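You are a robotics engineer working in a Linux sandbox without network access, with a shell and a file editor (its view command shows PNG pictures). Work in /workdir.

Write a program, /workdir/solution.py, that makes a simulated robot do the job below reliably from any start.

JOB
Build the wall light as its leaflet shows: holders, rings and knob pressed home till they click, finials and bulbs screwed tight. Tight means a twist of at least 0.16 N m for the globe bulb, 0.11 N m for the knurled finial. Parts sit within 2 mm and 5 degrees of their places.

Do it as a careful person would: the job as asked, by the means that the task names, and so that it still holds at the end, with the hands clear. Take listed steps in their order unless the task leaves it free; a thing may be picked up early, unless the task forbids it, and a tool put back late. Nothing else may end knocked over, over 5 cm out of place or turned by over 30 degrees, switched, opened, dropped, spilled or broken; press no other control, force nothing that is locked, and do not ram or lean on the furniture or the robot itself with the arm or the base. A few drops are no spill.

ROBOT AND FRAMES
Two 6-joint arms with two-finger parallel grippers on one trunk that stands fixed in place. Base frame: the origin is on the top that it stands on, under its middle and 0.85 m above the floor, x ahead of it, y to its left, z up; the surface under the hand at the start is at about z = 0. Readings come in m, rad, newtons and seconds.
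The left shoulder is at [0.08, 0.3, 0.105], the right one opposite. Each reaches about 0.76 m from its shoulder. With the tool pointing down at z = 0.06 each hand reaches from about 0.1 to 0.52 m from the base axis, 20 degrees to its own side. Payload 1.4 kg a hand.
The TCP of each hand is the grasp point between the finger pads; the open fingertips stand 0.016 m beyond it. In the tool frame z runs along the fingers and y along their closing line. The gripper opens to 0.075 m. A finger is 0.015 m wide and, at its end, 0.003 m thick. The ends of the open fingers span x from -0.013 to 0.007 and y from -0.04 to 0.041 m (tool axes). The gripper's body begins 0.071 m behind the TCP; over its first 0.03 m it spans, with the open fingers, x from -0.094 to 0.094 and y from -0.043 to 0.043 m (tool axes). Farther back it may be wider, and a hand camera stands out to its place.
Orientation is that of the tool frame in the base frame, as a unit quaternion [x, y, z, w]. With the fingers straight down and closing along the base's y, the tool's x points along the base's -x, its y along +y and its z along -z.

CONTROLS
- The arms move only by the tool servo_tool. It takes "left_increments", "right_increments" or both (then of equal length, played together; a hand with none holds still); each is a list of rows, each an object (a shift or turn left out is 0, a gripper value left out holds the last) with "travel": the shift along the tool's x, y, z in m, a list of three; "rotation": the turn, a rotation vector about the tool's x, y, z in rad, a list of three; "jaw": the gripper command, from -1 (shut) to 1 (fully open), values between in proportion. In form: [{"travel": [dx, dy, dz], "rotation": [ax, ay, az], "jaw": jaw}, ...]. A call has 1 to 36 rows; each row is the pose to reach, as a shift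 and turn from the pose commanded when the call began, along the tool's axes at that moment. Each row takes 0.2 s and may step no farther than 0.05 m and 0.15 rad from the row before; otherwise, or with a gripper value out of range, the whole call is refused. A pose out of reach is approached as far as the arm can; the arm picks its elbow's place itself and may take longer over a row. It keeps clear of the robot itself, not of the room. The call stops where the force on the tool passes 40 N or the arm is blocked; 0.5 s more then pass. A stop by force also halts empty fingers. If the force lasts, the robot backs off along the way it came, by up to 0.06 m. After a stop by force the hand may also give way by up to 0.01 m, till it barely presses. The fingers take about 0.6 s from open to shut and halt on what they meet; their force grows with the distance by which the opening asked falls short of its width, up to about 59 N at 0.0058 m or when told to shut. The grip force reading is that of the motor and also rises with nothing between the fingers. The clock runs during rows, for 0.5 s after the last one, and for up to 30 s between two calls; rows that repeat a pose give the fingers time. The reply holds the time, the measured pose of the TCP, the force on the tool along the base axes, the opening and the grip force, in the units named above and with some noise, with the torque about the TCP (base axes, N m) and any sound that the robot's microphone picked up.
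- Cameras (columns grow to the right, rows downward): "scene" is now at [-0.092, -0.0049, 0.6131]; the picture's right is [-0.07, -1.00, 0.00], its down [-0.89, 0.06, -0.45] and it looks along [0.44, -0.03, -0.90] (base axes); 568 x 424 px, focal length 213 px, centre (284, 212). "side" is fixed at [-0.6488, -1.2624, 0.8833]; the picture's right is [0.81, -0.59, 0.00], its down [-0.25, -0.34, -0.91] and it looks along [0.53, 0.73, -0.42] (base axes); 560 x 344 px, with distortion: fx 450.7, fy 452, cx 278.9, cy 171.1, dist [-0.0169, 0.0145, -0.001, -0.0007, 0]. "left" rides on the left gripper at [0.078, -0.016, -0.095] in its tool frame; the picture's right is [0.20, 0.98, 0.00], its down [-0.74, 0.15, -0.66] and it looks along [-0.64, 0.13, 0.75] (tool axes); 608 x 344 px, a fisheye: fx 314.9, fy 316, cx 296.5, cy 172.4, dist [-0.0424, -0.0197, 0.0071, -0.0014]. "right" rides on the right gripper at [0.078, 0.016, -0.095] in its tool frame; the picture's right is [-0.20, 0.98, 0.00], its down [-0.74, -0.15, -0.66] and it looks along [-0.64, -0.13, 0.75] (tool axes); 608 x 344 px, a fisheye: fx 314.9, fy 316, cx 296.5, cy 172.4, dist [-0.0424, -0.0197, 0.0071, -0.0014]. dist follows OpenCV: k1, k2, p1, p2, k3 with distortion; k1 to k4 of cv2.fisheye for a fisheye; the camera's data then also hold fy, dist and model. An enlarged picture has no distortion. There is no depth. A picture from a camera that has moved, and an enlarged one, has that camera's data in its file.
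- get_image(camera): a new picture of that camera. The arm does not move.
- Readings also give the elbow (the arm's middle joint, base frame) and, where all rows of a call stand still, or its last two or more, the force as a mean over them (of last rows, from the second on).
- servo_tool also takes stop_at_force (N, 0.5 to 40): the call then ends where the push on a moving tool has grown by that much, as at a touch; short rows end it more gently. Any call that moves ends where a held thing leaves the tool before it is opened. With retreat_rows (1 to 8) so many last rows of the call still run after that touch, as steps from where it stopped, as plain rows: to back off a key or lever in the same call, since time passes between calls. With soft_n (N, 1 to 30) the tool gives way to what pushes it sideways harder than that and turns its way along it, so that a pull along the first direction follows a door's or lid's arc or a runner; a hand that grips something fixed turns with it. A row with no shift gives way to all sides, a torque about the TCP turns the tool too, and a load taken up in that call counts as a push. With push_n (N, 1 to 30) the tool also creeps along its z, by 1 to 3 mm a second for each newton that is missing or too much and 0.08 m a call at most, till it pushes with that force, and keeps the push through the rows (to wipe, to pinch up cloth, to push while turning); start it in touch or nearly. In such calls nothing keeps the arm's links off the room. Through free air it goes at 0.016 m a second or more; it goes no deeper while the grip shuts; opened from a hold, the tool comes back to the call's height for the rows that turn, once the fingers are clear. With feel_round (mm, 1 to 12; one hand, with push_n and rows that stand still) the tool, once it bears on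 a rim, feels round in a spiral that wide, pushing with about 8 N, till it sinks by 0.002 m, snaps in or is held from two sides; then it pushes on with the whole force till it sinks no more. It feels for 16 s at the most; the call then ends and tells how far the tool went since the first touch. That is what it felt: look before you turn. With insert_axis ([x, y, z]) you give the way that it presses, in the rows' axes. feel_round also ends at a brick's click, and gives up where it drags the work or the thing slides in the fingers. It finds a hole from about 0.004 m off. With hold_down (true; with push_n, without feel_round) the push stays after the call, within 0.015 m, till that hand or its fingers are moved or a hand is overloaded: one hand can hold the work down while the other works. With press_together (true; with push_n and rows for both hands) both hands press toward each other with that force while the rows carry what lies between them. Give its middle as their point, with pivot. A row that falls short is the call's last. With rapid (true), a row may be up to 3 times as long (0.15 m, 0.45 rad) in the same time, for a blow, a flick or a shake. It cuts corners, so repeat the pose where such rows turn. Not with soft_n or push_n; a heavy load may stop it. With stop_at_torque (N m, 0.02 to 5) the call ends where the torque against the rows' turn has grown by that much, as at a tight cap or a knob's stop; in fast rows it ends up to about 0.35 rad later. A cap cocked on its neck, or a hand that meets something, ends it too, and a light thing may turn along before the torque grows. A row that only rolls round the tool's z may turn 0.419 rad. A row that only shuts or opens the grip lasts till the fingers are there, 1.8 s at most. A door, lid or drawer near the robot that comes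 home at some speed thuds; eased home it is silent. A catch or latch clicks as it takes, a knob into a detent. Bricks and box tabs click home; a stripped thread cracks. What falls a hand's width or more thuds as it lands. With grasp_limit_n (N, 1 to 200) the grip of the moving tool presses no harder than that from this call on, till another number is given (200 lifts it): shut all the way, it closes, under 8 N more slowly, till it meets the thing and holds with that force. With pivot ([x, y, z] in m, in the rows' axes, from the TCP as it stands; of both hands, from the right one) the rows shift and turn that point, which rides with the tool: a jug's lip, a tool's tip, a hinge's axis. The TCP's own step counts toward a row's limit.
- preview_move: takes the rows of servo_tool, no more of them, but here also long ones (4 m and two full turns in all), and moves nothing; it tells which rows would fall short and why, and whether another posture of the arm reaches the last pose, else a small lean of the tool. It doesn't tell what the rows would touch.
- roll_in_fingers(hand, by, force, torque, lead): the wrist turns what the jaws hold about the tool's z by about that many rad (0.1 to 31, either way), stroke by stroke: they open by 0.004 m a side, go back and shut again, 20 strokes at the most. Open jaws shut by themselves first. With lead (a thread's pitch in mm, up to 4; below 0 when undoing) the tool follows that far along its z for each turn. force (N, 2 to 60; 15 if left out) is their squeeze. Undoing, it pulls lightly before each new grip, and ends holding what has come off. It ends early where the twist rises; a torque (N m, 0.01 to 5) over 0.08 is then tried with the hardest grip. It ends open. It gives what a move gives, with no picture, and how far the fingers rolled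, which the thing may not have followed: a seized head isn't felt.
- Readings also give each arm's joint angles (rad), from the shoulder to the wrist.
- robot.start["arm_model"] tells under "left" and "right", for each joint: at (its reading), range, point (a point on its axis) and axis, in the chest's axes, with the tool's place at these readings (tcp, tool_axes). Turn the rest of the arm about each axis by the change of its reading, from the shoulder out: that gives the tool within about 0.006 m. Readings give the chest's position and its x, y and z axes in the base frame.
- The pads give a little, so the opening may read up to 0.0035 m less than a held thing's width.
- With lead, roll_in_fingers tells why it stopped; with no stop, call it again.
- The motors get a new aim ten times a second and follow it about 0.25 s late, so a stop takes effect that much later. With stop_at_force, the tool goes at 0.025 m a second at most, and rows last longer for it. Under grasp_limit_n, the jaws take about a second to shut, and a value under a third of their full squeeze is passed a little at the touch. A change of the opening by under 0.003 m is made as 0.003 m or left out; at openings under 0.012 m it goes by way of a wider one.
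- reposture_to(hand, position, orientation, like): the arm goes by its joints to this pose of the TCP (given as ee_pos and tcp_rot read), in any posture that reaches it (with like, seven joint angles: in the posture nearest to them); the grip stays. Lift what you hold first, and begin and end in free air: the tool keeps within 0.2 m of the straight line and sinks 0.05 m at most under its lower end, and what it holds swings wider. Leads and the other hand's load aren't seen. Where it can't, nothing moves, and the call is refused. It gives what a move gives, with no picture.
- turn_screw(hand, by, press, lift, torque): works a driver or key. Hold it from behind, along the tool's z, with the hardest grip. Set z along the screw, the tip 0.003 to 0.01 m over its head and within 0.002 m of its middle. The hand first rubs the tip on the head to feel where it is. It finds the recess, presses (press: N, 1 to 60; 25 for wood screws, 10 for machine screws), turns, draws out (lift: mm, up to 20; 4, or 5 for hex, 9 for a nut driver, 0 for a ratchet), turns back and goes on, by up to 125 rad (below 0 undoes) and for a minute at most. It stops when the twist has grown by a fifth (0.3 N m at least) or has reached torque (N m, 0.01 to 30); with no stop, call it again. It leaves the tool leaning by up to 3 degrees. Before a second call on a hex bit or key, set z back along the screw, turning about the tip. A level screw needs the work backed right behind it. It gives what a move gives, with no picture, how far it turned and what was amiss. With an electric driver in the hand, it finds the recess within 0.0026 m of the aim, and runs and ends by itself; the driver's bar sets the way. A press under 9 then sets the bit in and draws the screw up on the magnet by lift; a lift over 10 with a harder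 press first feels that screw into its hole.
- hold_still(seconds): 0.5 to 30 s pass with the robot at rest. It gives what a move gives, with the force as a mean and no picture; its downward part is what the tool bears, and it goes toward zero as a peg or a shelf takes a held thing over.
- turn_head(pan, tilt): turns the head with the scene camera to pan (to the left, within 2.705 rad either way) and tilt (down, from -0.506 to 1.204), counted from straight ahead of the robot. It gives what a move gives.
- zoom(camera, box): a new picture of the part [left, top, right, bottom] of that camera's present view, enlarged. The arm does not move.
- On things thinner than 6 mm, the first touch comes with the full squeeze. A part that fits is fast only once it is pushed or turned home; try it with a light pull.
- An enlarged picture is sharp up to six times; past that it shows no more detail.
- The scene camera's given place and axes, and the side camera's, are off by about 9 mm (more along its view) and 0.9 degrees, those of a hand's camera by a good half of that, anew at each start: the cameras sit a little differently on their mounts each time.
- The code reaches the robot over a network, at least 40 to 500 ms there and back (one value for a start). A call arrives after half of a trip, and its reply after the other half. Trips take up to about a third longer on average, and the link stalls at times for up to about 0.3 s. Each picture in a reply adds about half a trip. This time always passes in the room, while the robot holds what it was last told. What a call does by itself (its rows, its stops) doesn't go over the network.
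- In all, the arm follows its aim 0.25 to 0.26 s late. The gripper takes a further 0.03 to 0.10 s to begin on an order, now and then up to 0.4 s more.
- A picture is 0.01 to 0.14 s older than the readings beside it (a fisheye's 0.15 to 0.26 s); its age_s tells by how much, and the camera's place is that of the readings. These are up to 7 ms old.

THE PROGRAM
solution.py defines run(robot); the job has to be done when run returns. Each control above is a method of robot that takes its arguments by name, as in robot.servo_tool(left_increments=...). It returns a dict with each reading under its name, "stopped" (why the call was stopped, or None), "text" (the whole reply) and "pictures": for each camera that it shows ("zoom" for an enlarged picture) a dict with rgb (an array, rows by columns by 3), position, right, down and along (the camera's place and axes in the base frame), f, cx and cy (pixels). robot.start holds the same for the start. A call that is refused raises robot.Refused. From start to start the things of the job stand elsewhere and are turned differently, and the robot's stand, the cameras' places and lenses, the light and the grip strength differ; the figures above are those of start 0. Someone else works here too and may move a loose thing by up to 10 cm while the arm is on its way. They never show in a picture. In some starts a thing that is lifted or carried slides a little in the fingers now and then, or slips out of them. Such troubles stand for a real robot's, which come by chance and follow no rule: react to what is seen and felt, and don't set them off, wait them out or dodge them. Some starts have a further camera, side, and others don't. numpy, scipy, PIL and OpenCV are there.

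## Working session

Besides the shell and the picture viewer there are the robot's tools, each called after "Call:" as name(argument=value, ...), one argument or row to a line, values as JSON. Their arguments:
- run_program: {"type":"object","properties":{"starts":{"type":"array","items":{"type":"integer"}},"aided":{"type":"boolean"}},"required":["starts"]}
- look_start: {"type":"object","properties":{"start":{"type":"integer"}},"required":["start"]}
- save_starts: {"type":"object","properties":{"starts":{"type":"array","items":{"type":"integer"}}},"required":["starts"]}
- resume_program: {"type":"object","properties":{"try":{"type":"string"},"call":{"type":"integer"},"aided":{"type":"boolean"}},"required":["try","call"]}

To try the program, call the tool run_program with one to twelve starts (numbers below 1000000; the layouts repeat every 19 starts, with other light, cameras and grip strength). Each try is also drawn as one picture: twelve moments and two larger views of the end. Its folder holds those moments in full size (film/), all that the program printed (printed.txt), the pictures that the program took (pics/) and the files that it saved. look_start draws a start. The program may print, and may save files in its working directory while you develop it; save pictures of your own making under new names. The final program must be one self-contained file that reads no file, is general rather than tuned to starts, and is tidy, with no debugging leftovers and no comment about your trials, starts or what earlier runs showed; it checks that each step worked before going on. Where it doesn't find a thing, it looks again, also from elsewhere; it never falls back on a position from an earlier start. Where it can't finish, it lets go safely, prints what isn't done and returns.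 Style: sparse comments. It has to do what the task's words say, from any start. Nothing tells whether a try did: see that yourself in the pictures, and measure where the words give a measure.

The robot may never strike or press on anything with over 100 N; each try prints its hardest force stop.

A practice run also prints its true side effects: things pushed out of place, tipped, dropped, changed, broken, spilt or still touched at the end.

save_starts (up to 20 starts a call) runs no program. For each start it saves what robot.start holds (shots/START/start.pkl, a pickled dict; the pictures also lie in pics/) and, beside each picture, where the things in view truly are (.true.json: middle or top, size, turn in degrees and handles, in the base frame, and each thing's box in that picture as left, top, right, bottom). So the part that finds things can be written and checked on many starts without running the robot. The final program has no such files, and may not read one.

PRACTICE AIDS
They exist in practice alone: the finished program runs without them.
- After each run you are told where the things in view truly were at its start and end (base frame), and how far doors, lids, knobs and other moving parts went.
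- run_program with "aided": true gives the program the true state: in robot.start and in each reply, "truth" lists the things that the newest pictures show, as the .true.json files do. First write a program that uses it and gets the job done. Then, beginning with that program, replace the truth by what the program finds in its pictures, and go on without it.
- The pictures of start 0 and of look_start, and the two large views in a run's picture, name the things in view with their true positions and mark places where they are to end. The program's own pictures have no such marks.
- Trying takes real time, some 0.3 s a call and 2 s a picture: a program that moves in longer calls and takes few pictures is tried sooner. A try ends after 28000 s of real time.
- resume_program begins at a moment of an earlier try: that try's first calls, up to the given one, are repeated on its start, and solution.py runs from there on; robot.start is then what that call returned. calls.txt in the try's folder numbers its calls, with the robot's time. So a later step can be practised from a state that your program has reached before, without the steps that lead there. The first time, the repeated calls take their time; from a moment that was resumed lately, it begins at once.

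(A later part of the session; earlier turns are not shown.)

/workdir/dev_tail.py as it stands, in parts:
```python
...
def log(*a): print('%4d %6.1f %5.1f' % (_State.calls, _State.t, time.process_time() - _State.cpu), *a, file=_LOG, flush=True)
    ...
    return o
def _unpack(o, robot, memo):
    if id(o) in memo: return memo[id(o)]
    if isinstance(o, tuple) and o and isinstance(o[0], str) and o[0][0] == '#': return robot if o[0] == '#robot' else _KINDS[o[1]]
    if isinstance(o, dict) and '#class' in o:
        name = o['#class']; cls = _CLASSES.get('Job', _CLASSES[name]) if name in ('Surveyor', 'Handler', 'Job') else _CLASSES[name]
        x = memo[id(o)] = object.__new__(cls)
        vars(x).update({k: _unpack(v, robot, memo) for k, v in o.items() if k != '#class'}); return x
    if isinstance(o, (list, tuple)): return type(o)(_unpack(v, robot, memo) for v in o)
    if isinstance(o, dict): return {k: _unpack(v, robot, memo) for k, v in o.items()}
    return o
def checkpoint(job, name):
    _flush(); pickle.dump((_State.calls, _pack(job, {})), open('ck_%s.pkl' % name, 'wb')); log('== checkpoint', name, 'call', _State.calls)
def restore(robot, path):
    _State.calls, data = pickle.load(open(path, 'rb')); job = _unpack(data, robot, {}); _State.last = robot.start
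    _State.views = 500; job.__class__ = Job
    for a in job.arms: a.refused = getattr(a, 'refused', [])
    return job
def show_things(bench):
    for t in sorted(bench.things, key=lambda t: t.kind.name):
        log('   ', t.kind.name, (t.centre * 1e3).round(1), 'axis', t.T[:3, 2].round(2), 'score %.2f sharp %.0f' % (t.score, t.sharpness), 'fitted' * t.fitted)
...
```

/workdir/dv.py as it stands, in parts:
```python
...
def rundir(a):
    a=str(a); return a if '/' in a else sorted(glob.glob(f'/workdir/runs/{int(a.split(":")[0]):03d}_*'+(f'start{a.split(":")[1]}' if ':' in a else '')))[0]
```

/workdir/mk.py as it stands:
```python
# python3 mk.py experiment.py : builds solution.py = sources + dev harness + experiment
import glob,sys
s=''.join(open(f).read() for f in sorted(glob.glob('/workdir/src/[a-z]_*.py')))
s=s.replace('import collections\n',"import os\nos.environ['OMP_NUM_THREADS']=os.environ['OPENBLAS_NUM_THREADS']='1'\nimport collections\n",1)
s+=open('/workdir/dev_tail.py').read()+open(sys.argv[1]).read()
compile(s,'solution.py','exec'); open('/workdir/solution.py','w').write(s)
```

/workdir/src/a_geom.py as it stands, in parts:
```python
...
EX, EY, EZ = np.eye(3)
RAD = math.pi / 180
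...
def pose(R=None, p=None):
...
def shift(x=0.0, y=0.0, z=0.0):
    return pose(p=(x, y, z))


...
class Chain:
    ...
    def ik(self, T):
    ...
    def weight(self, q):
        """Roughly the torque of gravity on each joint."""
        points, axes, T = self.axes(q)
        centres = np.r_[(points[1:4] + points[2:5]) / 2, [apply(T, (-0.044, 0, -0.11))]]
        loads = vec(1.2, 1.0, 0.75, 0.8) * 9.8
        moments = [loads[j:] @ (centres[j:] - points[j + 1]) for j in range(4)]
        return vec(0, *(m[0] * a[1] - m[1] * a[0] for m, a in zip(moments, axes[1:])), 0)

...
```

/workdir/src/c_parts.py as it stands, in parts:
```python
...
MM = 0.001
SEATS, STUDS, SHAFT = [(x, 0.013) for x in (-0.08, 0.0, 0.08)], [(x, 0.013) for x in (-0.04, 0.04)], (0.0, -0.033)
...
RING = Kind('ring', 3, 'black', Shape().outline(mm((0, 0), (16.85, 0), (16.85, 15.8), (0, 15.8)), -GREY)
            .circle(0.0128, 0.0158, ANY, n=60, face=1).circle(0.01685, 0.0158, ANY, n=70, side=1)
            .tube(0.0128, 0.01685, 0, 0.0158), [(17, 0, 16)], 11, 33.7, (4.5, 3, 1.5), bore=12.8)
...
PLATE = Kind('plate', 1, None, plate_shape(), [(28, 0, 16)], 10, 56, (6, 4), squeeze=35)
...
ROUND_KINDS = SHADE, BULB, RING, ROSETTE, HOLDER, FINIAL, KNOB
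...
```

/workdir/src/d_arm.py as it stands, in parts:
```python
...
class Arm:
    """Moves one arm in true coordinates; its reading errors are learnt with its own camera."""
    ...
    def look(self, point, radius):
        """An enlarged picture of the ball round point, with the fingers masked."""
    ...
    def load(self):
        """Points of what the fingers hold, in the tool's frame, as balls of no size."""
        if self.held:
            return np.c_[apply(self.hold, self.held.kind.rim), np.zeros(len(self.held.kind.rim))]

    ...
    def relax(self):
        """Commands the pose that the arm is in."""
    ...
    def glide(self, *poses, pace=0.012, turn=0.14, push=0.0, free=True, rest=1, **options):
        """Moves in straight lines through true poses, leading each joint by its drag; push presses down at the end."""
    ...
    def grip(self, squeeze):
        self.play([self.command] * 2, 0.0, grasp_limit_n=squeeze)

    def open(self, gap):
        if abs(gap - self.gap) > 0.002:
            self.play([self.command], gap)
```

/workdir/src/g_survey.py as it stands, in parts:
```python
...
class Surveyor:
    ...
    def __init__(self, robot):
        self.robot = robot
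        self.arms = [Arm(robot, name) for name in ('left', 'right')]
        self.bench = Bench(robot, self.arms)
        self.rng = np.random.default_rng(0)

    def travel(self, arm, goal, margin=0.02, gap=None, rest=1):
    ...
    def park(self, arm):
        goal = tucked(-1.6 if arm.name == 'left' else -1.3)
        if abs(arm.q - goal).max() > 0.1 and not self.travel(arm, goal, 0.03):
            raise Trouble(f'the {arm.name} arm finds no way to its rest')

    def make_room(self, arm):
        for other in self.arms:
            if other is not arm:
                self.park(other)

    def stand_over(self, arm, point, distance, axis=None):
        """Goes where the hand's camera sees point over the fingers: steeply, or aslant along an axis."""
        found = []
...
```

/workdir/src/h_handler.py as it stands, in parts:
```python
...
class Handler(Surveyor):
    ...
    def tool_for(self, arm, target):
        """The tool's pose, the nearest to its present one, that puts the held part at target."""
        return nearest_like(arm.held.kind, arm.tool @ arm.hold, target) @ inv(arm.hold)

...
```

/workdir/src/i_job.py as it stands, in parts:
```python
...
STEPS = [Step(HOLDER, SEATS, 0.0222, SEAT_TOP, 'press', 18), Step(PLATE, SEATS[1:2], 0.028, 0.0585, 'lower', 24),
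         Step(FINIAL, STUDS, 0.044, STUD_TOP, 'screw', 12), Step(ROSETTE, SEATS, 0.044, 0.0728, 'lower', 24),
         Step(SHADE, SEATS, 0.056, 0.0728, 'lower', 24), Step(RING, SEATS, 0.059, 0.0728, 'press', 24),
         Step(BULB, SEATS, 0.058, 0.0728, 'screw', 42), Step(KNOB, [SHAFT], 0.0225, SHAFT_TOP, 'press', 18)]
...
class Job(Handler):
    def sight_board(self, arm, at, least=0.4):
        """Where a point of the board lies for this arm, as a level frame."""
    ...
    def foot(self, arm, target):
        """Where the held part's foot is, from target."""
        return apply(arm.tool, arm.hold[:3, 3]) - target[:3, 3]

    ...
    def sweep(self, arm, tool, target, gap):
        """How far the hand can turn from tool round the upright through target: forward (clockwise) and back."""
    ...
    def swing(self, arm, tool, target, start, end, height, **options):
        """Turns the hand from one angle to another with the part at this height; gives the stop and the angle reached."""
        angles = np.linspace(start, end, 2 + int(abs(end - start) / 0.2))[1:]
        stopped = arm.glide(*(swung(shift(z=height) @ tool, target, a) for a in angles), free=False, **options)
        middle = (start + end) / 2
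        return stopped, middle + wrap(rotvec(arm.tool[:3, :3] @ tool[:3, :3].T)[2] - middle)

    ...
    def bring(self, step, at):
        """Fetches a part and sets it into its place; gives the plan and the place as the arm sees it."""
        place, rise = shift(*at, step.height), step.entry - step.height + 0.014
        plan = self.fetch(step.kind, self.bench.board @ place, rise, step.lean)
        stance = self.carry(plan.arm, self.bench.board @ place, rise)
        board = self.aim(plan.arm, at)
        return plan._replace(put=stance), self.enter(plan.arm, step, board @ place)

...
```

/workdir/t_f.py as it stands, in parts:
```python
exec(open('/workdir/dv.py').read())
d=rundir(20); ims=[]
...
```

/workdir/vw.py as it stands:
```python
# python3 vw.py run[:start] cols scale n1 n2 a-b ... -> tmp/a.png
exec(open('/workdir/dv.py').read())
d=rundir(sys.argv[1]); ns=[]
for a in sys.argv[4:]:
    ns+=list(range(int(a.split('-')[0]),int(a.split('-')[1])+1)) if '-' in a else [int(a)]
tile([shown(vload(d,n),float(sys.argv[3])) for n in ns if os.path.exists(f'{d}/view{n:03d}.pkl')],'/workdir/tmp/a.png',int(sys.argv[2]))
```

View /workdir/tmp/a.png

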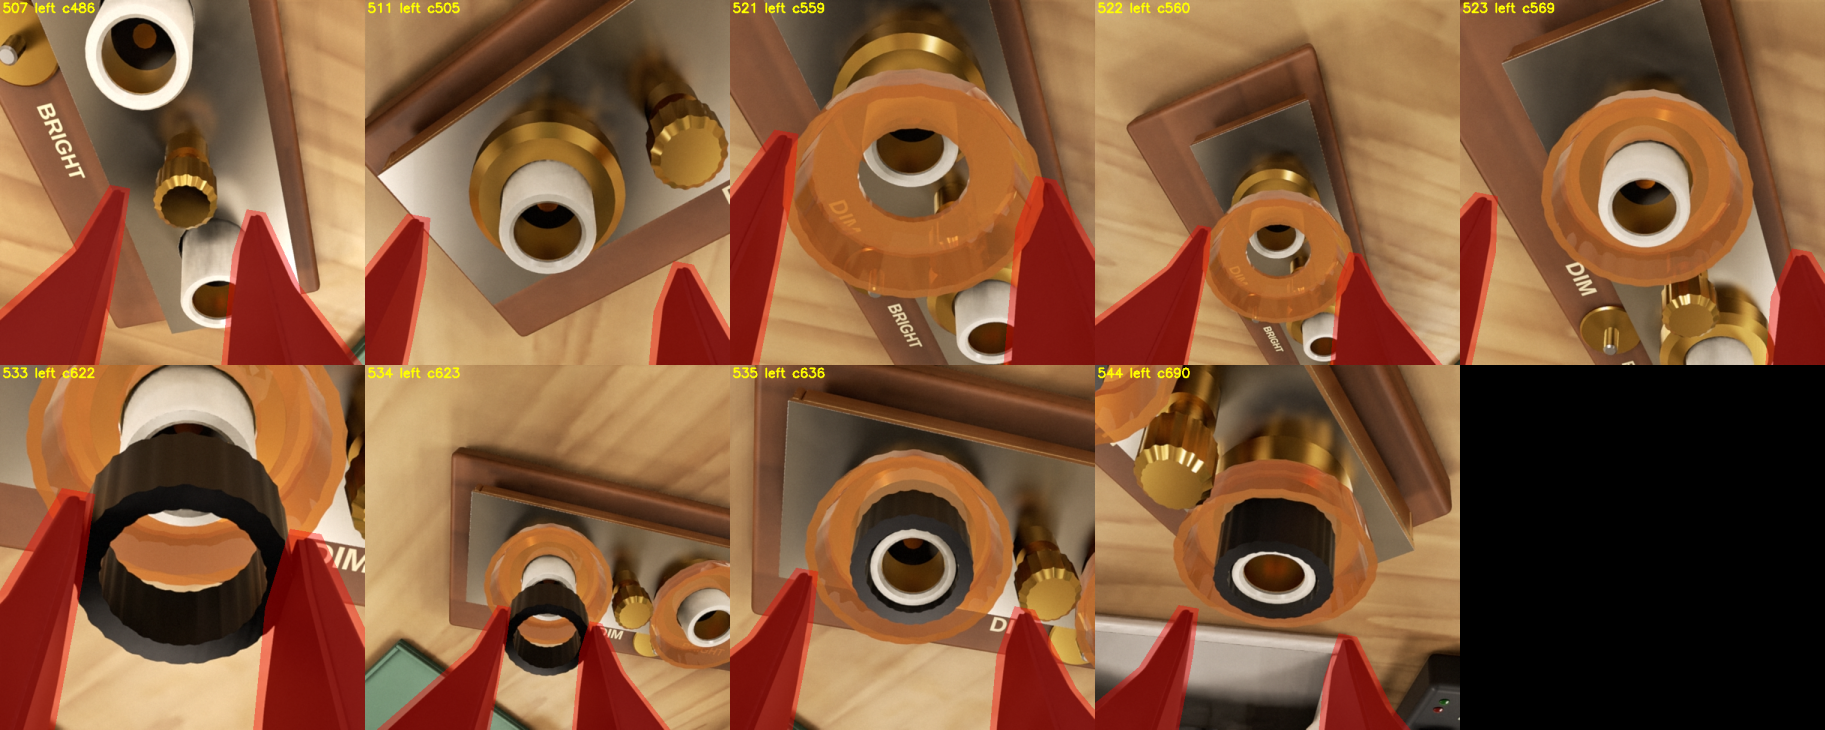

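```bash
cd /workdir && cat > ex/b1.py <<'E'
def develop(robot):
    job = restore(robot, '/workdir/runs/025_start11/ck_ring2.pkl')
    for t in job.bench.things:
        if t.kind is RING and t.fitted: t.place[2, 3] = 0.059
    show_things(job.bench)
    step = STEPS[6]
    plan, target = job.bring(step, SEATS[0]); arm = plan.arm
    job.target = target; job.worker = job.arms.index(arm)
    for z in (6, 3, 0, -3, -6):
        arm.glide(job.tool_for(arm, shift(z=z * MM) @ target), free=False, rest=1); log(z, job.foot(arm, target) * 1e3, arm.force)
        if arm.force[2] > 5: break
    arm.glide(arm.tool, free=False)
    arm.look(target[:3, 3] + EZ * 0.03, 0.05)
    checkpoint(job, 'on')
    kind, tool, angle, turned = step.kind, job.tool_for(arm, target), 0.0, 0.0
    gap, height = min(0.075, kind.width + 0.01), lambda: job.foot(arm, target)[2]
    low, high = job.sweep(arm, tool, target, gap)
    log('sweep', low, high)
    for n in range(14):
        if angle - low < 0.4:
            level = height()
            arm.open(gap)
            stopped, angle = job.swing(arm, tool, target, angle, high, level, turn=0.28, rapid=True)
        arm.grip(8)
        stopped, reached = job.swing(arm, tool, target, angle, low, height() - 0.002, stop_at_torque=0.1)
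        turned, angle = turned + angle - reached, reached
        log('stroke', round(turned / RAD), (stopped or '')[:50], job.foot(arm, target) * 1e3, arm.torque, arm.opening, arm.reply[arm.name + '_grip_force'])
        job.tool0, job.angle, job.range = tool, angle, (low, high)
        checkpoint(job, 's%d' % n)
        if stopped: break
    arm.look(target[:3, 3] + EZ * 0.03, 0.05)
E
python3 mk.py ex/b1.py
```

```text
(no output)
```

Call:
resume_program(
  try="025_start11",
  call=690,
)

```text
start 11: the program ran to its end; ended at 1324 s after 38 calls; force stops 0; side effects: vlight bulb is still touched; picture: runs/026_start11/film.png
truly, at the start (base frame, m): light backboard middle [0.283, 0.189, 0.027], turned 37.0 degrees; rosette middle [0.305, 0.405, 0.011], turned -90.0 degrees; amber shade middle [0.238, -0.024, 0.012], turned -90.0 degrees; rosette middle [0.305, 0.483, 0.011], turned -90.0 degrees; amber shade middle [0.243, -0.125, 0.012], turned -5.0 degrees; rosette middle [0.305, 0.561, 0.011], turned -90.0 degrees; amber shade middle [0.238, -0.2, 0.012], turned -90.0 degrees; cover plate middle [0.408, 0.49, 0.013], turned -90.0 degrees; lamp holder middle [0.106, 0.531, 0.013], turned -166.0 degrees; shade ring middle [0.318, -0.024, 0.013], turned -90.0 degrees; globe bulb middle [0.377, -0.002, 0.028], turned -86.0 degrees; lamp holder middle [0.077, 0.599, 0.013], turned -41.0 degrees; shade ring middle [0.311, -0.118, 0.013], turned 96.0 degrees; globe bulb middle [0.396, -0.108, 0.042], turned -90.0 degrees; lamp holder middle [0.235, 0.518, 0.031], turned -90.0 degrees; shade ring middle [0.318, -0.184, 0.013], turned -90.0 degrees
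truly, at the end (base frame, m): light backboard middle [0.283, 0.189, 0.027], turned 37.0 degrees; rosette middle [0.339, 0.247, 0.05], turned -113.0 degrees; amber shade middle [0.211, 0.151, 0.063], turned -25.0 degrees; rosette middle [0.276, 0.199, 0.05], turned -83.0 degrees; amber shade middle [0.275, 0.2, 0.063], turned -43.0 degrees; rosette middle [0.212, 0.151, 0.05], turned 128.0 degrees; amber shade middle [0.34, 0.248, 0.063], turned -24.0 degrees; cover plate middle [0.275, 0.199, 0.036], turned -143.0 degrees; lamp holder middle [0.212, 0.151, 0.048], turned 113.0 degrees; shade ring middle [0.212, 0.151, 0.067], turned -23.0 degrees; globe bulb middle [0.377, -0.002, 0.028], turned -84.0 degrees; lamp holder middle [0.339, 0.248, 0.048], turned 173.0 degrees; shade ring middle [0.275, 0.199, 0.067], turned 133.0 degrees; globe bulb middle [0.212, 0.151, 0.101], turned -103.0 degrees; lamp holder middle [0.275, 0.199, 0.048], turned -158.0 degrees; shade ring middle [0.339, 0.248, 0.067], turned -38.0 degrees
```

```bash
cd /workdir; cut -c1-200 runs/026_start11/log.txt | sed 's/np.float64//g' | grep -v fitted | head -150
```

```text
 690    0.0   0.4     bulb [451.4 102.4  50. ] axis [-0.01  0.01  1.  ] score 0.43 sharp 1519 
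 690    0.0   0.4     bulb [ 381.1 -183.1   56. ] axis [-0.01  0.    1.  ] score 0.88 sharp 1485 
 690    0.0   0.4     bulb [349.8   8.8  30.1] axis [-0.97  0.21  0.1 ] score 0.89 sharp 1546 
 690    0.0   0.4     bulb [381.  -99.3  56.4] axis [-0.01  0.    1.  ] score 0.94 sharp 1518 
 690    0.0   0.4     finial [233.8 386.4  14.7] axis [-0.98 -0.04  0.22] score 0.40 sharp 1561 
 690    0.0   0.4     knob [110.9 363.7  10.7] axis [-1.    0.02 -0.04] score 0.76 sharp 1645 
 690    0.0   0.4     knob [161.7 389.2   9.1] axis [-0. -0.  1.] score 0.97 sharp 1681 
 690    0.0   1.4 plan bulb right direct cost 0.49 [381.01 -99.31  56.44] lean 18 0.08103236178178051 0.064 0.09729868113388924 0.064 [200.68 157.61  58.  ]
 693 1279.7   1.7 refind bulb [(0.88)] [ 1.11 -1.2   0.68] [-0.    0.04  1.  ] True
 698 1285.8   1.7 at part None [0.36 0.03 1.48] [0.6 0.3 2.8]
 699 1288.0   1.7 gripped 0.0466 15.1 [ 0.25 -0.03  0.48]
 702 1293.4   2.0 held bulb 0.47 63 [-0.24 -0.18 -0.63  3.57 16.99 -1.16]
 702 1293.4   2.2 held bulb 0.45 60 [-0.25 -0.14 -0.67  0.21 40.77 -0.03]
 703 1293.4   2.7 board 0.45 457 [ -0.25   0.82   0.79  -1.05   1.02 -11.2 ]
 708 1300.5   2.7 probe [ 0.95  3.21 22.16] [ 0.95  3.34 15.7 ] 14.8 [-1.2 -0.6 -1.4]
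 713 1306.4   2.7 probe [ 1.    0.07 17.34] [ 2.25  2.29 13.76] 14.8 [1.6 5.1 4.9]
 718 1312.0   2.8 probe [ 0.65  2.04 15.  ] [-0.07  0.15 11.89] 14.8 [1.2 5.9 2.8]
 719 1313.0   2.8 6 [ 0.06  0.01 11.83] [2.6 5.8 3.4]
 720 1313.9   2.8 3 [-0.06 -0.52  6.81] [3.  7.8 2.2]
 721 1315.0   2.8 0 [-1.64  0.04  4.66] [3.1 9.8 6.2]
 723 1315.9   2.8 == checkpoint on call 723
 723 1315.9   2.8 sweep -0.8999999999999999 0.9999999999999999
 725 1320.4   2.8 stroke 51  [-0.64  4.2  13.96] [0.03 0.04 0.05] 0.0469 7.2
 725 1320.4   2.8 == checkpoint s0 call 725
 727 1324.0   2.9 stroke 51 out of reach [-0.28  1.65 12.99] [-0.07 -0.05 -0.02] 0.0469 4.7
 727 1324.0   2.9 == checkpoint s1 call 727
 728 1324.0   2.9 end
```

```bash
cd /workdir; ls runs/026_start11 runs/026_start11/film | tr '\n' ' '; python3 vw.py 26 5 0.6 500-506; tail -5 runs/026_start11/calls.txt | cut -c1-200
```

```text
runs/026_start11: calls.txt ck_on.pkl ck_s0.pkl ck_s1.pkl film film.png log.txt pics printed.txt solution.py view500.pkl view501.pkl view502.pkl view503.pkl view504.pkl  runs/026_start11/film: 00_742s.png 01_782s.png 02_827s.png 03_882s.png 04_939s.png 05_990s.png 06_1043s.png 07_1099s.png 08_1159s.png 09_1221s.png 10_1286s.png 11_1324s.png 724 1317.0 s servo_tool
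725 1320.4 s servo_tool
726 1322.2 s servo_tool
727 1324.0 s servo_tool
728 1324.0 s zoom
```

View /workdir/tmp/a.png

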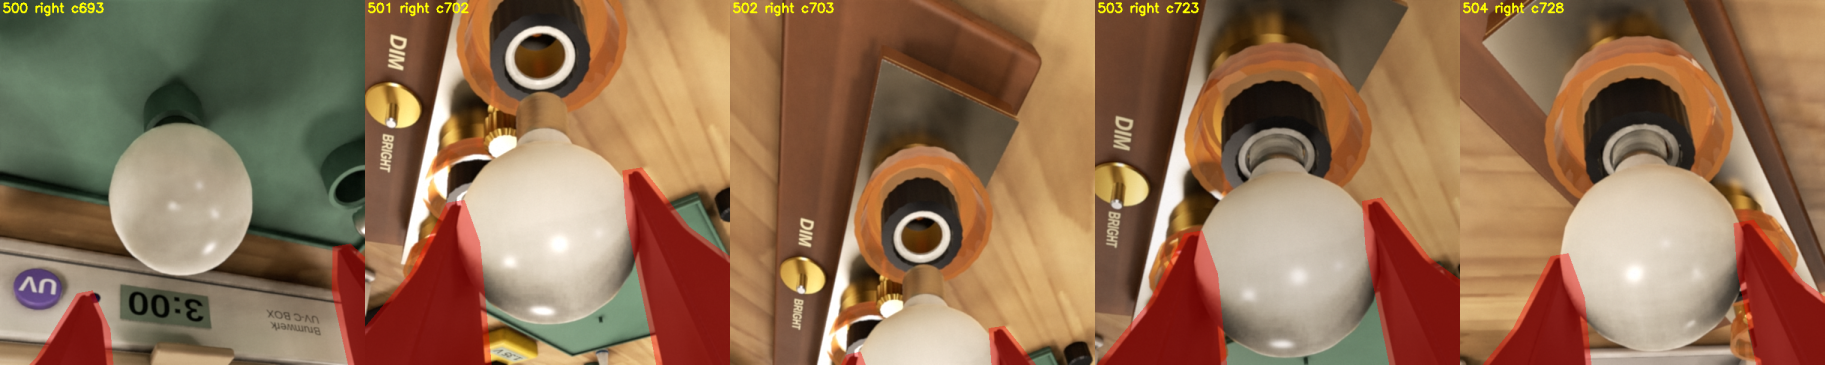

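```bash
cd /workdir
cat > t_ck.py <<'E'
exec(open('/workdir/dv.py').read())
_src=open('/workdir/dev_tail.py').read()
import types
class _Robot: pass
_KINDS = {k.name: k for k in (PLATE, *ROUND_KINDS)}
_CLASSES = {c.__name__: c for c in list(globals().values()) if isinstance(c, type) and c.__module__ == Arm.__module__}
exec(_src[_src.index('def _unpack'):_src.index('def checkpoint')])
def ck(run,name):
    return _unpack(pickle.load(open(rundir(run)+f'/ck_{name}.pkl','rb'))[1],None,{})
E
python3 - <<'E'
exec(open('/workdir/t_ck.py').read())
for n in ('on','s0','s1'):
    j=ck(26,n); a=j.arms[1]
    c=a.chain.ik(a.command)
    print(n,'q',a.q,'\n  cmd-q',(c-a.q)*1e3,'bias',a.bias*1e3,'w',a.chain.weight(a.q))
print(a.chain.low,a.chain.high,a.x[:6])
print(j.arms[0].bias*1e3)
print(a.reply['text'])
E
```

```text
on q [1.2361 0.7208 0.8387 1.259  1.5721 0.0016] 
  cmd-q [ -3.3917 -24.5523  47.7297 -32.5213  -3.2099  -0.1032] bias [ -4.1022 -20.477   40.     -28.1946  -1.1377  -1.5648] w [ 0.     10.6975  5.3188  0.4107 -0.0005  0.    ]
s0 q [1.2544 0.8353 0.59   1.4998 1.8093 0.8944] 
  cmd-q [ -1.2685  -9.4409  66.5621 -34.6554   9.1464   4.4476] bias [ -4.1022 -20.477   40.     -28.1946  -1.1377  -1.5648] w [ 0.     11.0133  4.9704  0.2752 -0.1018  0.    ]
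s1 q [1.2512 0.829  0.6035 1.4992 1.8122 0.8921] 
  cmd-q [  1.9142  -3.1359  53.059  -34.0481   6.1559   6.8148] bias [ -4.1022 -20.477   40.     -28.1946  -1.1377  -1.5648] w [ 0.     10.984   4.9757  0.2669 -0.1032  0.    ]
[-2.5831 -1.5359  0.0349 -1.5359  0.0349 -2.0595] [3.0194 2.0595 3.0543 1.5359 3.1067 2.0595] [-0.0012  0.0096 -0.007  -0.0166 -0.0081  0.0377]
[ 1.5893  0.0403 -4.1586 -0.1786 -1.3657 -2.2576]
time_s: 1324.0
left_ee_pos: [0.0513, 0.5804, 0.218]
left_tcp_rot: [0.705, -0.682, -0.14, -0.136]
left_ft_force: [0.8, -2.2, -3.2]
left_mean force: [1.05, -2.31, -3.08]
left_ft_torque: [0.04, 0.03, 0.06]
left_opening: 0.04
left_grip_force: 0.1
left_joint angles: [-1.602, -0.101, 0.0, 1.552, 1.3, 1.569, 0.0]
left_elbow: [0.0599, 0.2929, 0.368]
right_ee_pos: [0.2147, 0.1468, 0.1327]
right_tcp_rot: [-0.164, 0.974, 0.034, 0.155]
right_ft_force: [-0.9, -0.4, -0.4]
right_mean force: [-0.3, -0.67, 0.35]
right_ft_torque: [-0.07, -0.05, -0.02]
right_opening: 0.0469
right_grip_force: 4.7
right_joint angles: [1.251, 0.834, 0.0, 0.593, 1.506, 1.812, 0.892]
right_elbow: [0.1282, -0.095, 0.282]
right joints allow a turn about the tool's z of: [1.047, 0.0]
chest position: [-0.0, 0.0, 0.1052]
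chest axes: [[1.0, 0.0, 0.0], [0.0, 1.0, 0.0], [0.0, 0.0, 1.0]]
head pan, tilt: [0.358, 0.927]
```

```bash
cd /workdir && python3 - <<'E'
exec(open('/workdir/t_ck.py').read())
for n in 'finials rosette0 rosette1 rosette2 shade0 shade1 shade2 ring0 ring1 ring2'.split():
    j=ck(25,n); a=j.arms[0]
    print(n,'bias',(a.bias*1e3).round(1),'w',a.chain.weight(a.q).round(2), (j.arms[1].bias*1e3).round(1) if n=='ring2' else '')
p='src/g_survey.py'; s=open(p).read()
s=s.replace("""    def make_room(self, arm):
        for other in self.arms:
            if other is not arm:
                self.park(other)
""","""    def make_room(self, arm):
        \"\"\"Gives this arm its turn; the stops of the other one may have changed its commanded pose.\"\"\"
        if arm is not self.busy:
            self.park(self.busy)
            self.busy = arm
            arm.relax()
""").replace("self.rng = np.random.default_rng(0)\n","self.rng, self.busy = np.random.default_rng(0), self.arms[0]\n")
open(p,'w').write(s)
p='dev_tail.py'; s=open(p).read()
s=s.replace("    return job\n","    job.busy = getattr(job, 'busy', job.arms[0])\n    return job\n")
open(p,'w').write(s)
E
sed -i 's/    show_things(job.bench)//' ex/b1.py; python3 mk.py ex/b1.py
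```

```text
finials bias [-0.1 -5.9  2.  -2.6  1.5  0.3] w [ 0.    6.02  5.01 -0.03 -0.01  0.  ] 
rosette0 bias [ 0.7 -1.1 -3.1  0.7  1.3  0.1] w [ 0.    4.3   5.   -0.04 -0.01  0.  ] 
rosette1 bias [ 1.6 -2.8 -1.8 -1.6  2.6  1.7] w [ 0.    5.02  4.98 -0.06 -0.01  0.  ] 
rosette2 bias [ 0.9 -1.8 -0.7 -2.  -0.4 -0.6] w [ 0.    6.97  5.   -0.06 -0.01  0.  ] 
shade0 bias [ 0.8  0.3 -2.2 -0.4  1.4  1.4] w [ 0.    4.4   5.   -0.05 -0.01  0.  ] 
shade1 bias [-0.8 -2.5 -4.8  1.5 -0.3  1. ] w [ 0.    5.31  5.01 -0.04 -0.01  0.  ] 
shade2 bias [-0.4 -2.7 -3.7  1.2 -0.4 -0.7] w [ 0.    5.    5.41  0.36 -0.02  0.  ] 
ring0 bias [-0.4 -2.  -0.6 -1.6 -2.6 -3.3] w [ 0.    4.73  5.01 -0.05 -0.01  0.  ] 
ring1 bias [ 1.4  0.  -4.6  1.1 -0.6  2.7] w [ 0.    4.22  5.28  0.21 -0.01  0.  ] 
ring2 bias [ 0.1 -1.2 -2.7 -1.3 -1.4 -1. ] w [ 0.    4.24  5.55  0.5  -0.02  0.  ] [ 3.   0.8  0.4 -8.1 -2.7  5.6]
```

Call:
resume_program(
  try="025_start11",
  call=690,
)

```text
start 11: the program ran to its end; ended at 1423 s after 63 calls; force stops 0; side effects: vlight bulb is still touched; picture: runs/027_start11/film.png
truly, at the start (base frame, m): light backboard middle [0.283, 0.189, 0.027], turned 37.0 degrees; rosette middle [0.305, 0.405, 0.011], turned -90.0 degrees; amber shade middle [0.238, -0.024, 0.012], turned -90.0 degrees; rosette middle [0.305, 0.483, 0.011], turned -90.0 degrees; amber shade middle [0.243, -0.125, 0.012], turned -5.0 degrees; rosette middle [0.305, 0.561, 0.011], turned -90.0 degrees; amber shade middle [0.238, -0.2, 0.012], turned -90.0 degrees; cover plate middle [0.408, 0.49, 0.013], turned -90.0 degrees; lamp holder middle [0.106, 0.531, 0.013], turned -166.0 degrees; shade ring middle [0.318, -0.024, 0.013], turned -90.0 degrees;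 globe bulb middle [0.377, -0.002, 0.028], turned -86.0 degrees; lamp holder middle [0.077, 0.599, 0.013], turned -41.0 degrees; shade ring middle [0.311, -0.118, 0.013], turned 96.0 degrees; globe bulb middle [0.396, -0.108, 0.042], turned -90.0 degrees; lamp holder middle [0.235, 0.518, 0.031], turned -90.0 degrees; shade ring middle [0.318, -0.184, 0.013], turned -90.0 degrees
truly, at the end (base frame, m): light backboard middle [0.283, 0.189, 0.027], turned 37.0 degrees; rosette middle [0.339, 0.247, 0.05], turned -113.0 degrees; amber shade middle [0.211, 0.151, 0.063], turned -25.0 degrees; rosette middle [0.276, 0.199, 0.05], turned -83.0 degrees; amber shade middle [0.275, 0.2, 0.063], turned -42.0 degrees; rosette middle [0.212, 0.151, 0.05], turned 128.0 degrees; amber shade middle [0.34, 0.248, 0.063], turned -24.0 degrees; cover plate middle [0.275, 0.199, 0.036], turned -143.0 degrees; lamp holder middle [0.212, 0.151, 0.048], turned 113.0 degrees; shade ring middle [0.212, 0.151, 0.067], turned -23.0 degrees; globe bulb middle [0.377, -0.002, 0.028], turned -84.0 degrees; lamp holder middle [0.339, 0.248, 0.048], turned 173.0 degrees; shade ring middle [0.275, 0.199, 0.067], turned 133.0 degrees; globe bulb middle [0.212, 0.151, 0.092], turned -34.0 degrees; lamp holder middle [0.275, 0.199, 0.048], turned -158.0 degrees; shade ring middle [0.339, 0.248, 0.067], turned -38.0 degrees
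```

```bash
cd /workdir; cut -c1-200 runs/027_start11/log.txt | sed 's/np.float64//g' | grep -v fitted | head -150
```

```text
 690    0.0   1.1 plan bulb right direct cost 0.49 [381.01 -99.31  56.44] lean 18 0.08103236178178051 0.064 0.09729868113388924 0.064 [200.68 157.61  58.  ]
 694 1280.5   1.4 refind bulb [(0.88)] [ 1.56 -1.59  0.18] [ 0.04 -0.05  1.  ] True
 698 1285.9   1.4 at part None [-0.72 -0.32 -0.22] [0.5 0.7 1.5]
 699 1288.1   1.4 gripped 0.0466 15.8 [-0.77 -0.46 -1.4 ]
 702 1293.5   1.6 held bulb 0.48 62 [ -0.23  -0.23  -1.04   6.85 -16.86  -2.22]
 702 1293.5   2.0 held bulb 0.51 66 [ -0.17  -0.27  -1.15   9.3  -34.59  -3.02]
 703 1293.5   2.4 board 0.45 456 [-0.98  1.08  0.37 -1.22  1.9  -9.99]
 706 1299.0   2.4 probe [ 0.18  0.05 18.82] [-1.48 -0.77  6.11] 14.8 [2.3 6.4 4.9]
 707 1299.9   2.4 6 [-0.64 -0.05  6.04] [3.4 6.9 5.8]
 709 1300.9   2.5 == checkpoint on call 709
 709 1300.9   2.5 sweep -0.8999999999999999 0.8999999999999999
 711 1306.1   2.5 stroke 51  [-0.15  0.5   5.83] [-0.17  0.01  0.1 ] 0.0469 7.4
 711 1306.1   2.5 == checkpoint s0 call 711
 715 1317.7   2.6 stroke 154  [-0.27  0.46  3.37] [ 0.03 -0.04  0.05] 0.0471 11.5
 715 1317.7   2.6 == checkpoint s1 call 715
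 719 1330.0   2.6 stroke 257  [-0.05  0.24  2.18] [-0.02  0.03  0.12] 0.0469 9.8
 719 1330.0   2.6 == checkpoint s2 call 719
 723 1341.0   2.7 stroke 359  [-1.03 -0.19  1.36] [0.   0.01 0.05] 0.0471 12.0
 723 1341.0   2.7 == checkpoint s3 call 723
 727 1352.1   2.7 stroke 462  [-1.03 -0.1  -6.87] [0.02 0.01 0.03] 0.046 5.8
 727 1352.1   2.7 == checkpoint s4 call 727
 731 1363.2   2.8 stroke 564  [-1.28  0.59 -7.55] [-0.1   0.03  0.08] 0.0462 6.9
 731 1363.2   2.8 == checkpoint s5 call 731
 735 1374.4   2.8 stroke 667  [-0.29  0.97 -8.81] [-0.09  0.    0.07] 0.0462 6.0
 735 1374.4   2.8 == checkpoint s6 call 735
 739 1386.0   2.9 stroke 770  [ -0.29   1.02 -10.68] [0.22 0.06 0.08] 0.0462 6.7
 739 1386.0   2.9 == checkpoint s7 call 739
 743 1398.0   2.9 stroke 872  [ -0.6    0.8  -11.28] [0.03 0.07 0.09] 0.0464 7.0
 743 1398.0   2.9 == checkpoint s8 call 743
 747 1410.4   3.0 stroke 975  [  0.93   0.48 -12.45] [0.17 0.05 0.08] 0.046 6.1
 747 1410.4   3.0 == checkpoint s9 call 747
 751 1422.2   3.0    * servo_tool stopped in row 13 (right hand): the torque grew by the amount asked; the commanded pose is now the measured one ['stopped in row 13 (right hand): the torque grew by t
 752 1422.9   3.0 stroke 1062 stopped in row 13 (right hand): the torque grew by [ -0.31  -0.61 -13.39] [-0.01  0.04  0.01] 0.0464 8.6
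 752 1422.9   3.0 == checkpoint s10 call 752
 753 1422.9   3.1 end
```

```bash
cd /workdir
cat > ex/b2.py <<'E'
def develop(robot):
    job = restore(robot, '/workdir/runs/027_start11/ck_s10.pkl')
    arm = job.arms[1]; target = job.target; tool = job.tool0; angle = job.angle; low, high = job.range
    for squeeze in (6, 10, 15, 22, 32, 45, 60):
        arm.open(0.058)
        _, angle = job.swing(arm, tool, target, angle, 0.6, -0.003)
        arm.grip(squeeze)
        log('--- squeeze', squeeze, arm.opening, arm.reply['right_grip_force'], job.foot(arm, target) * 1e3)
        for k in range(1, 11):
            want = 0.6 - 0.03 * k
            _, angle = job.swing(arm, tool, target, want + 0.03, want, -0.004, rest=3)
            log(k, 'lag %.0f' % ((angle - want) * 1e3), 'turned %.0f' % ((0.6 - angle) * 1e3), arm.torque, arm.force, arm.opening, arm.reply['right_grip_force'])
        job.sight_board(arm, SEATS[0])
E
python3 mk.py ex/b2.py
```

```text
(no output)
```

Call:
resume_program(
  try="027_start11",
  call=752,
)

```text
start 11: the program ran to its end; ended at 1565 s after 98 calls; force stops 0; side effects: vlight bulb is still touched; picture: runs/028_start11/film.png
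truly, at the start (base frame, m): light backboard middle [0.283, 0.189, 0.027], turned 37.0 degrees; rosette middle [0.305, 0.405, 0.011], turned -90.0 degrees; amber shade middle [0.238, -0.024, 0.012], turned -90.0 degrees; rosette middle [0.305, 0.483, 0.011], turned -90.0 degrees; amber shade middle [0.243, -0.125, 0.012], turned -5.0 degrees; rosette middle [0.305, 0.561, 0.011], turned -90.0 degrees; amber shade middle [0.238, -0.2, 0.012], turned -90.0 degrees; cover plate middle [0.408, 0.49, 0.013], turned -90.0 degrees; lamp holder middle [0.106, 0.531, 0.013], turned -166.0 degrees; shade ring middle [0.318, -0.024, 0.013], turned -90.0 degrees; globe bulb middle [0.377, -0.002, 0.028], turned -86.0 degrees; lamp holder middle [0.077, 0.599, 0.013], turned -41.0 degrees; shade ring middle [0.311, -0.118, 0.013], turned 96.0 degrees; globe bulb middle [0.396, -0.108, 0.042], turned -90.0 degrees; lamp holder middle [0.235, 0.518, 0.031], turned -90.0 degrees; shade ring middle [0.318, -0.184, 0.013], turned -90.0 degrees
truly, at the end (base frame, m): light backboard middle [0.285, 0.176, 0.027], turned 23.0 degrees; rosette middle [0.353, 0.221, 0.05], turned -124.0 degrees; amber shade middle [0.206, 0.156, 0.063], turned -38.0 degrees; rosette middle [0.28, 0.188, 0.05], turned -97.0 degrees; amber shade middle [0.28, 0.189, 0.063], turned -56.0 degrees; rosette middle [0.207, 0.156, 0.05], turned 114.0 degrees; amber shade middle [0.353, 0.221, 0.063], turned -33.0 degrees; cover plate middle [0.28, 0.188, 0.036], turned -157.0 degrees; lamp holder middle [0.206, 0.156, 0.048], turned 99.0 degrees; shade ring middle [0.206, 0.156, 0.067], turned -37.0 degrees; globe bulb middle [0.377, -0.002, 0.028], turned -84.0 degrees; lamp holder middle [0.353,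 0.22, 0.048], turned 159.0 degrees; shade ring middle [0.28, 0.188, 0.067], turned 119.0 degrees; globe bulb middle [0.206, 0.156, 0.092], turned -66.0 degrees; lamp holder middle [0.28, 0.188, 0.048], turned -172.0 degrees; shade ring middle [0.353, 0.22, 0.067], turned -52.0 degrees
```

```bash
cd /workdir; cut -c1-200 runs/028_start11/log.txt | sed 's/np.float64//g' | head -150
```

```text
 755 1428.8   0.2 --- squeeze 6 0.0473 3.9 [ 0.23  0.08 -6.38]
 756 1430.3   0.2 1 lag 16 turned 14 [-0.02  0.09  0.11] [-3.4 -7.5 -3.4] 0.0473 3.9
 757 1431.6   0.2 2 lag 23 turned 37 [0.   0.01 0.18] [-1.9 -4.  -3.4] 0.0473 4.1
 758 1433.0   0.2 3 lag 19 turned 71 [-0.01  0.05  0.15] [-2.2 -5.4 -3.9] 0.0473 3.5
 759 1434.9   0.2 4 lag 10 turned 110 [-0.03  0.06  0.09] [3.2 5.7 2.6] 0.0471 4.5
 760 1436.2   0.2 5 lag 23 turned 127 [-0.05  0.08  0.15] [-0.3 -0.3 -1.6] 0.0471 4.3
 761 1437.6   0.2 6 lag 13 turned 167 [-0.04  0.07  0.12] [2.6 6.4 1.5] 0.0469 4.2
 762 1438.9   0.2 7 lag 9 turned 201 [-0.07  0.04  0.13] [1.8 6.  3.1] 0.0466 2.5
 763 1440.3   0.2 8 lag 11 turned 229 [-0.05  0.06  0.07] [2.2 6.5 2.2] 0.0466 2.7
 764 1441.6   0.2 9 lag 12 turned 258 [-0.07  0.07  0.12] [1.3 1.8 0.1] 0.0466 2.3
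 765 1443.0   0.2 10 lag 21 turned 279 [-0.06  0.07  0.13] [2.8 5.6 2.6] 0.0469 2.5
 766 1443.0   0.8 board 0.4 465 [ 0.32  0.14  0.24 -1.72  1.93 -0.35]
 766 1443.0   1.8 board 0.4 464 [ 0.36  0.15  0.22 -1.38  1.94 -0.14]
 769 1449.4   1.8 --- squeeze 10 0.0471 7.7 [ 0.06  0.1  -2.21]
 770 1450.8   1.8 1 lag 17 turned 13 [-0.03  0.04  0.12] [3.6 5.1 4.9] 0.0471 7.9
 771 1452.1   1.8 2 lag 18 turned 42 [-0.09  0.11  0.18] [2.7 6.1 4.1] 0.0471 7.8
 772 1453.5   1.8 3 lag 26 turned 64 [-0.05 -0.02  0.18] [0.5 1.4 1.4] 0.0471 7.2
 773 1454.9   1.8 4 lag 21 turned 99 [-0.05  0.09  0.27] [3.6 6.  3. ] 0.0471 8.1
 774 1456.2   1.8 5 lag 23 turned 127 [-0.01  0.15  0.22] [2.6 4.7 5.6] 0.0471 8.1
 775 1457.6   1.8 6 lag 25 turned 155 [-0.11 -0.02  0.3 ] [-1.1 -4.4  0.3] 0.0471 8.2
 776 1458.9   1.8 7 lag 34 turned 176 [-0.08  0.1   0.26] [3.5 5.5 5.2] 0.0471 8.3
 777 1460.3   1.8 8 lag 32 turned 208 [-0.06  0.08  0.28] [0.8 0.8 1.1] 0.0471 8.4
 778 1461.7   1.9 9 lag 33 turned 237 [-0.07  0.05  0.31] [2.3 3.3 2.8] 0.0471 8.3
 779 1463.0   1.9 10 lag 33 turned 267 [-0.07  0.04  0.27] [-0.1 -0.5  0.5] 0.0471 7.6
 780 1463.0   2.3 board 0.38 466 [-0.75  0.06  0.54  0.94  3.07 -0.67]
 780 1463.0   3.3 board 0.38 461 [-0.8   0.05  0.57  1.07  3.08 -0.72]
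 783 1468.8   3.3 --- squeeze 15 0.0466 15.2 [-0.23 -0.13 -3.04]
 784 1470.1   3.3 1 lag 21 turned 9 [-0.04  0.09  0.24] [0.9 3.6 1.9] 0.0466 15.1
 785 1471.5   3.3 2 lag 30 turned 30 [-0.08  0.07  0.27] [3.5 5.4 2.8] 0.0466 14.5
 786 1472.9   3.3 3 lag 32 turned 58 [ 0.   -0.03  0.33] [ 0.4 -1.  -0.4] 0.0466 15.6
 787 1474.2   3.3 4 lag 37 turned 83 [0.02 0.   0.31] [1.4 0.4 0.2] 0.0466 15.3
 788 1475.6   3.3 5 lag 34 turned 116 [-0.04  0.01  0.3 ] [2.  3.8 1.1] 0.0466 15.7
 789 1476.9   3.3 6 lag 43 turned 137 [0.01 0.07 0.41] [-1.4 -5.3  0.3] 0.0466 15.2
 790 1478.3   3.3 7 lag 54 turned 156 [-0.08  0.11  0.47] [2.3 2.9 3.2] 0.0466 15.4
 791 1479.7   3.3 8 lag 60 turned 180 [-0.05  0.04  0.63] [-0.9 -6.   0. ] 0.0466 15.4
 792 1481.0   3.3 9 lag 58 turned 212 [-0.1   0.07  0.51] [4.1 5.3 3.3] 0.0466 14.9
 793 1482.4   3.4 10 lag 64 turned 236 [-0.09  0.1   0.59] [ 0.1 -4.   0.2] 0.0466 14.9
 794 1482.4   3.9 board 0.39 512 [ 0.52 -0.32  0.26 -1.79 -0.51 -4.64]
 794 1482.4   4.9 board 0.39 513 [ 0.57 -0.34  0.23 -2.1  -0.77 -4.96]
 797 1488.6   4.9 --- squeeze 22 0.0469 17.2 [-0.25  0.1  -3.6 ]
 798 1490.0   4.9 1 lag 28 turned 2 [-0.12  0.29  0.34] [ 0.8 -0.7 -0.4] 0.0469 17.6
 799 1491.5   4.9 2 lag 49 turned 11 [0.05 0.12 0.56] [-1.6 -6.9  0.4] 0.0469 17.0
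 800 1493.2   4.9 3 lag 45 turned 45 [-0.07  0.16  0.6 ] [5.1 9.6 5.5] 0.0469 17.7
 801 1494.6   4.9 4 lag 50 turned 70 [-0.06 -0.01  0.51] [1.2 2.5 1. ] 0.0466 17.4
 802 1495.9   4.9 5 lag 54 turned 96 [-0.06  0.    0.45] [-1.6 -3.  -0.3] 0.0466 17.7
 803 1497.4   4.9 6 lag 50 turned 130 [ 0.07 -0.12  0.46] [1.9 3.5 1.4] 0.0466 17.9
 804 1499.8   4.9 7 lag 52 turned 158 [-0.1   0.12  0.56] [4.9 9.8 5.6] 0.0464 17.2
 805 1501.2   4.9 8 lag 69 turned 171 [-0.05  0.03  0.61] [-1.6 -6.1  0.9] 0.0464 17.2
 806 1502.5   4.9 9 lag 72 turned 198 [-0.06  0.15  0.68] [ 0.2 -2.9 -1. ] 0.0464 17.7
 807 1503.9   4.9 10 lag 81 turned 219 [-0.1   0.05  0.72] [2.8 6.6 4.2] 0.0466 18.3
 808 1503.9   5.4 board 0.39 545 [ 0.75 -0.75  0.29 -1.96 -0.77 -5.44]
 808 1503.9   6.2 board 0.39 548 [ 0.79 -0.77  0.28 -2.1  -0.97 -5.69]
 811 1509.3   6.2 --- squeeze 32 0.0466 28.6 [ 0.29 -0.15 -2.47]
 812 1510.7   6.2 1 lag 30 turned 0 [-0.02  0.02  0.21] [ 1.1 -0.6  1.9] 0.0466 28.0
 813 1512.0   6.2 2 lag 51 turned 9 [-0.09  0.19  0.45] [2.4 4.4 3. ] 0.0466 28.0
 814 1513.4   6.2 3 lag 70 turned 20 [-0.01  0.05  0.74] [-0.3 -4.2  0.7] 0.0466 28.0
 815 1514.8   6.2 4 lag 81 turned 39 [-0.06  0.01  0.83] [ 1.  -0.4  2.9] 0.0466 27.1
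 816 1516.1   6.2 5 lag 85 turned 65 [ 0.04 -0.17  0.86] [1.1 3.1 4.3] 0.0464 35.1
 817 1517.5   6.2 6 lag 102 turned 78 [-0.02  0.07  1.01] [3.2 4.3 3.6] 0.0464 33.9
 818 1519.0   6.2 7 lag 97 turned 113 [-0.04  0.06  0.92] [4.1 2.9 5.9] 0.0462 32.9
 819 1520.6   6.2 8 lag 101 turned 139 [-0.07  0.07  1.02] [-0.3 -4.5 -0.9] 0.0462 32.1
 820 1522.2   6.3 9 lag 103 turned 167 [-0.09  0.13  0.97] [ 2.4  0.4 -0.8] 0.0462 32.3
 821 1523.7   6.3 10 lag 115 turned 185 [-0.06  0.07  1.12] [4.9 3.7 4.6] 0.0462 33.2
 822 1523.7   6.8 board 0.4 582 [  0.81  -1.96  -0.07   1.03  -0.55 -14.24]
 822 1523.7   7.7 board 0.4 582 [  0.82  -1.98  -0.07   0.85  -0.71 -14.64]
 825 1529.1   7.7 --- squeeze 45 0.0466 40.2 [-0.26  0.39 -2.61]
 826 1530.4   7.7 1 lag 31 turned -1 [-0.13  0.08  0.31] [2.6 5.1 4.1] 0.0466 40.8
 827 1531.8   7.7 2 lag 58 turned 2 [-0.16  0.29  0.53] [3.4 6.  4.5] 0.0466 40.5
 828 1533.1   7.7 3 lag 84 turned 6 [-0.08  0.25  0.9 ] [3.2 2.5 3.3] 0.0466 40.2
 829 1534.5   7.7 4 lag 103 turned 17 [-0.07  0.33  1.03] [2.1 2.8 4.5] 0.0466 40.7
 830 1536.0   7.7 5 lag 111 turned 39 [-0.04  0.1   1.15] [ 0.2 -4.1 -0.2] 0.0466 40.2
 831 1537.6   7.7 6 lag 117 turned 63 [-0.01  0.12  1.18] [ 0.4 -1.1  2.1] 0.0466 40.2
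 832 1539.2   7.7 7 lag 125 turned 85 [-0.02 -0.01  1.27] [3.2 4.  4.2] 0.0466 40.2
 833 1540.7   7.7 8 lag 121 turned 119 [-0.07  0.13  1.16] [4.3 4.6 5.9] 0.0466 40.2
 834 1542.3   7.7 9 lag 120 turned 150 [-0.02  0.05  1.19] [ 0.  -1.8  0.3] 0.0466 39.5
 835 1543.8   7.7 10 lag 135 turned 165 [-0.01 -0.09  1.32] [ 1.1 -0.3  1.8] 0.0464 39.2
 836 1543.8   8.3 board 0.19 291 [ -0.01  -1.21   0.5    0.22   0.31 -18.9 ]
 836 1543.8   9.3 board 0.41 616 [  -0.53   -4.43    0.46   -3.15    1.19 -100.56]
 839 1549.8   9.3 --- squeeze 60 0.0466 57.5 [-1.88 -0.37 -3.1 ]
 840 1551.2   9.3 1 lag 29 turned 1 [-0.15  0.15  0.25] [2.4 6.4 3.4] 0.0466 57.7
 841 1552.6   9.3 2 lag 58 turned 2 [-0.05  0.15  0.56] [-0.3  1.2  2.1] 0.0466 58.4
 842 1553.9   9.3 3 lag 85 turned 5 [-0.15  0.26  0.83] [3.4 6.2 3.8] 0.0466 57.7
 843 1555.3   9.3 4 lag 102 turned 18 [-0.07  0.51  1.1 ] [3.9 1.4 3.3] 0.0466 58.1
 844 1556.9   9.3 5 lag 121 turned 29 [0.06 0.34 1.22] [3.5 2.8 3.6] 0.0466 57.7
 845 1558.4   9.3 6 lag 129 turned 51 [0.11 0.38 1.3 ] [4.3 4.6 6. ] 0.0466 58.4
 846 1560.0   9.4 7 lag 99 turned 111 [0.05 0.32 1.02] [ 0.2 -1.8  2.9] 0.0466 58.0
 847 1561.5   9.4 8 lag 119 turned 121 [-0.1   0.37  1.19] [4.2 4.5 4.5] 0.0466 58.0
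 848 1563.1   9.4 9 lag 98 turned 172 [0.12 0.4  1.07] [-0.4 -5.   0.1] 0.0466 58.5
 849 1564.7   9.4 10 lag 121 turned 179 [-0.06  0.28  1.21] [3.  1.3 1.9] 0.0466 58.1
 850 1564.7   9.9 board 0.2 275 [ -0.9    1.54   0.34   0.11   0.61 -16.77]
 850 1564.7  10.8 board 0.44 624 [  -3.6    -9.59    0.75   -2.92   -0.79 -153.01]
 850 1564.7  10.9 end
```

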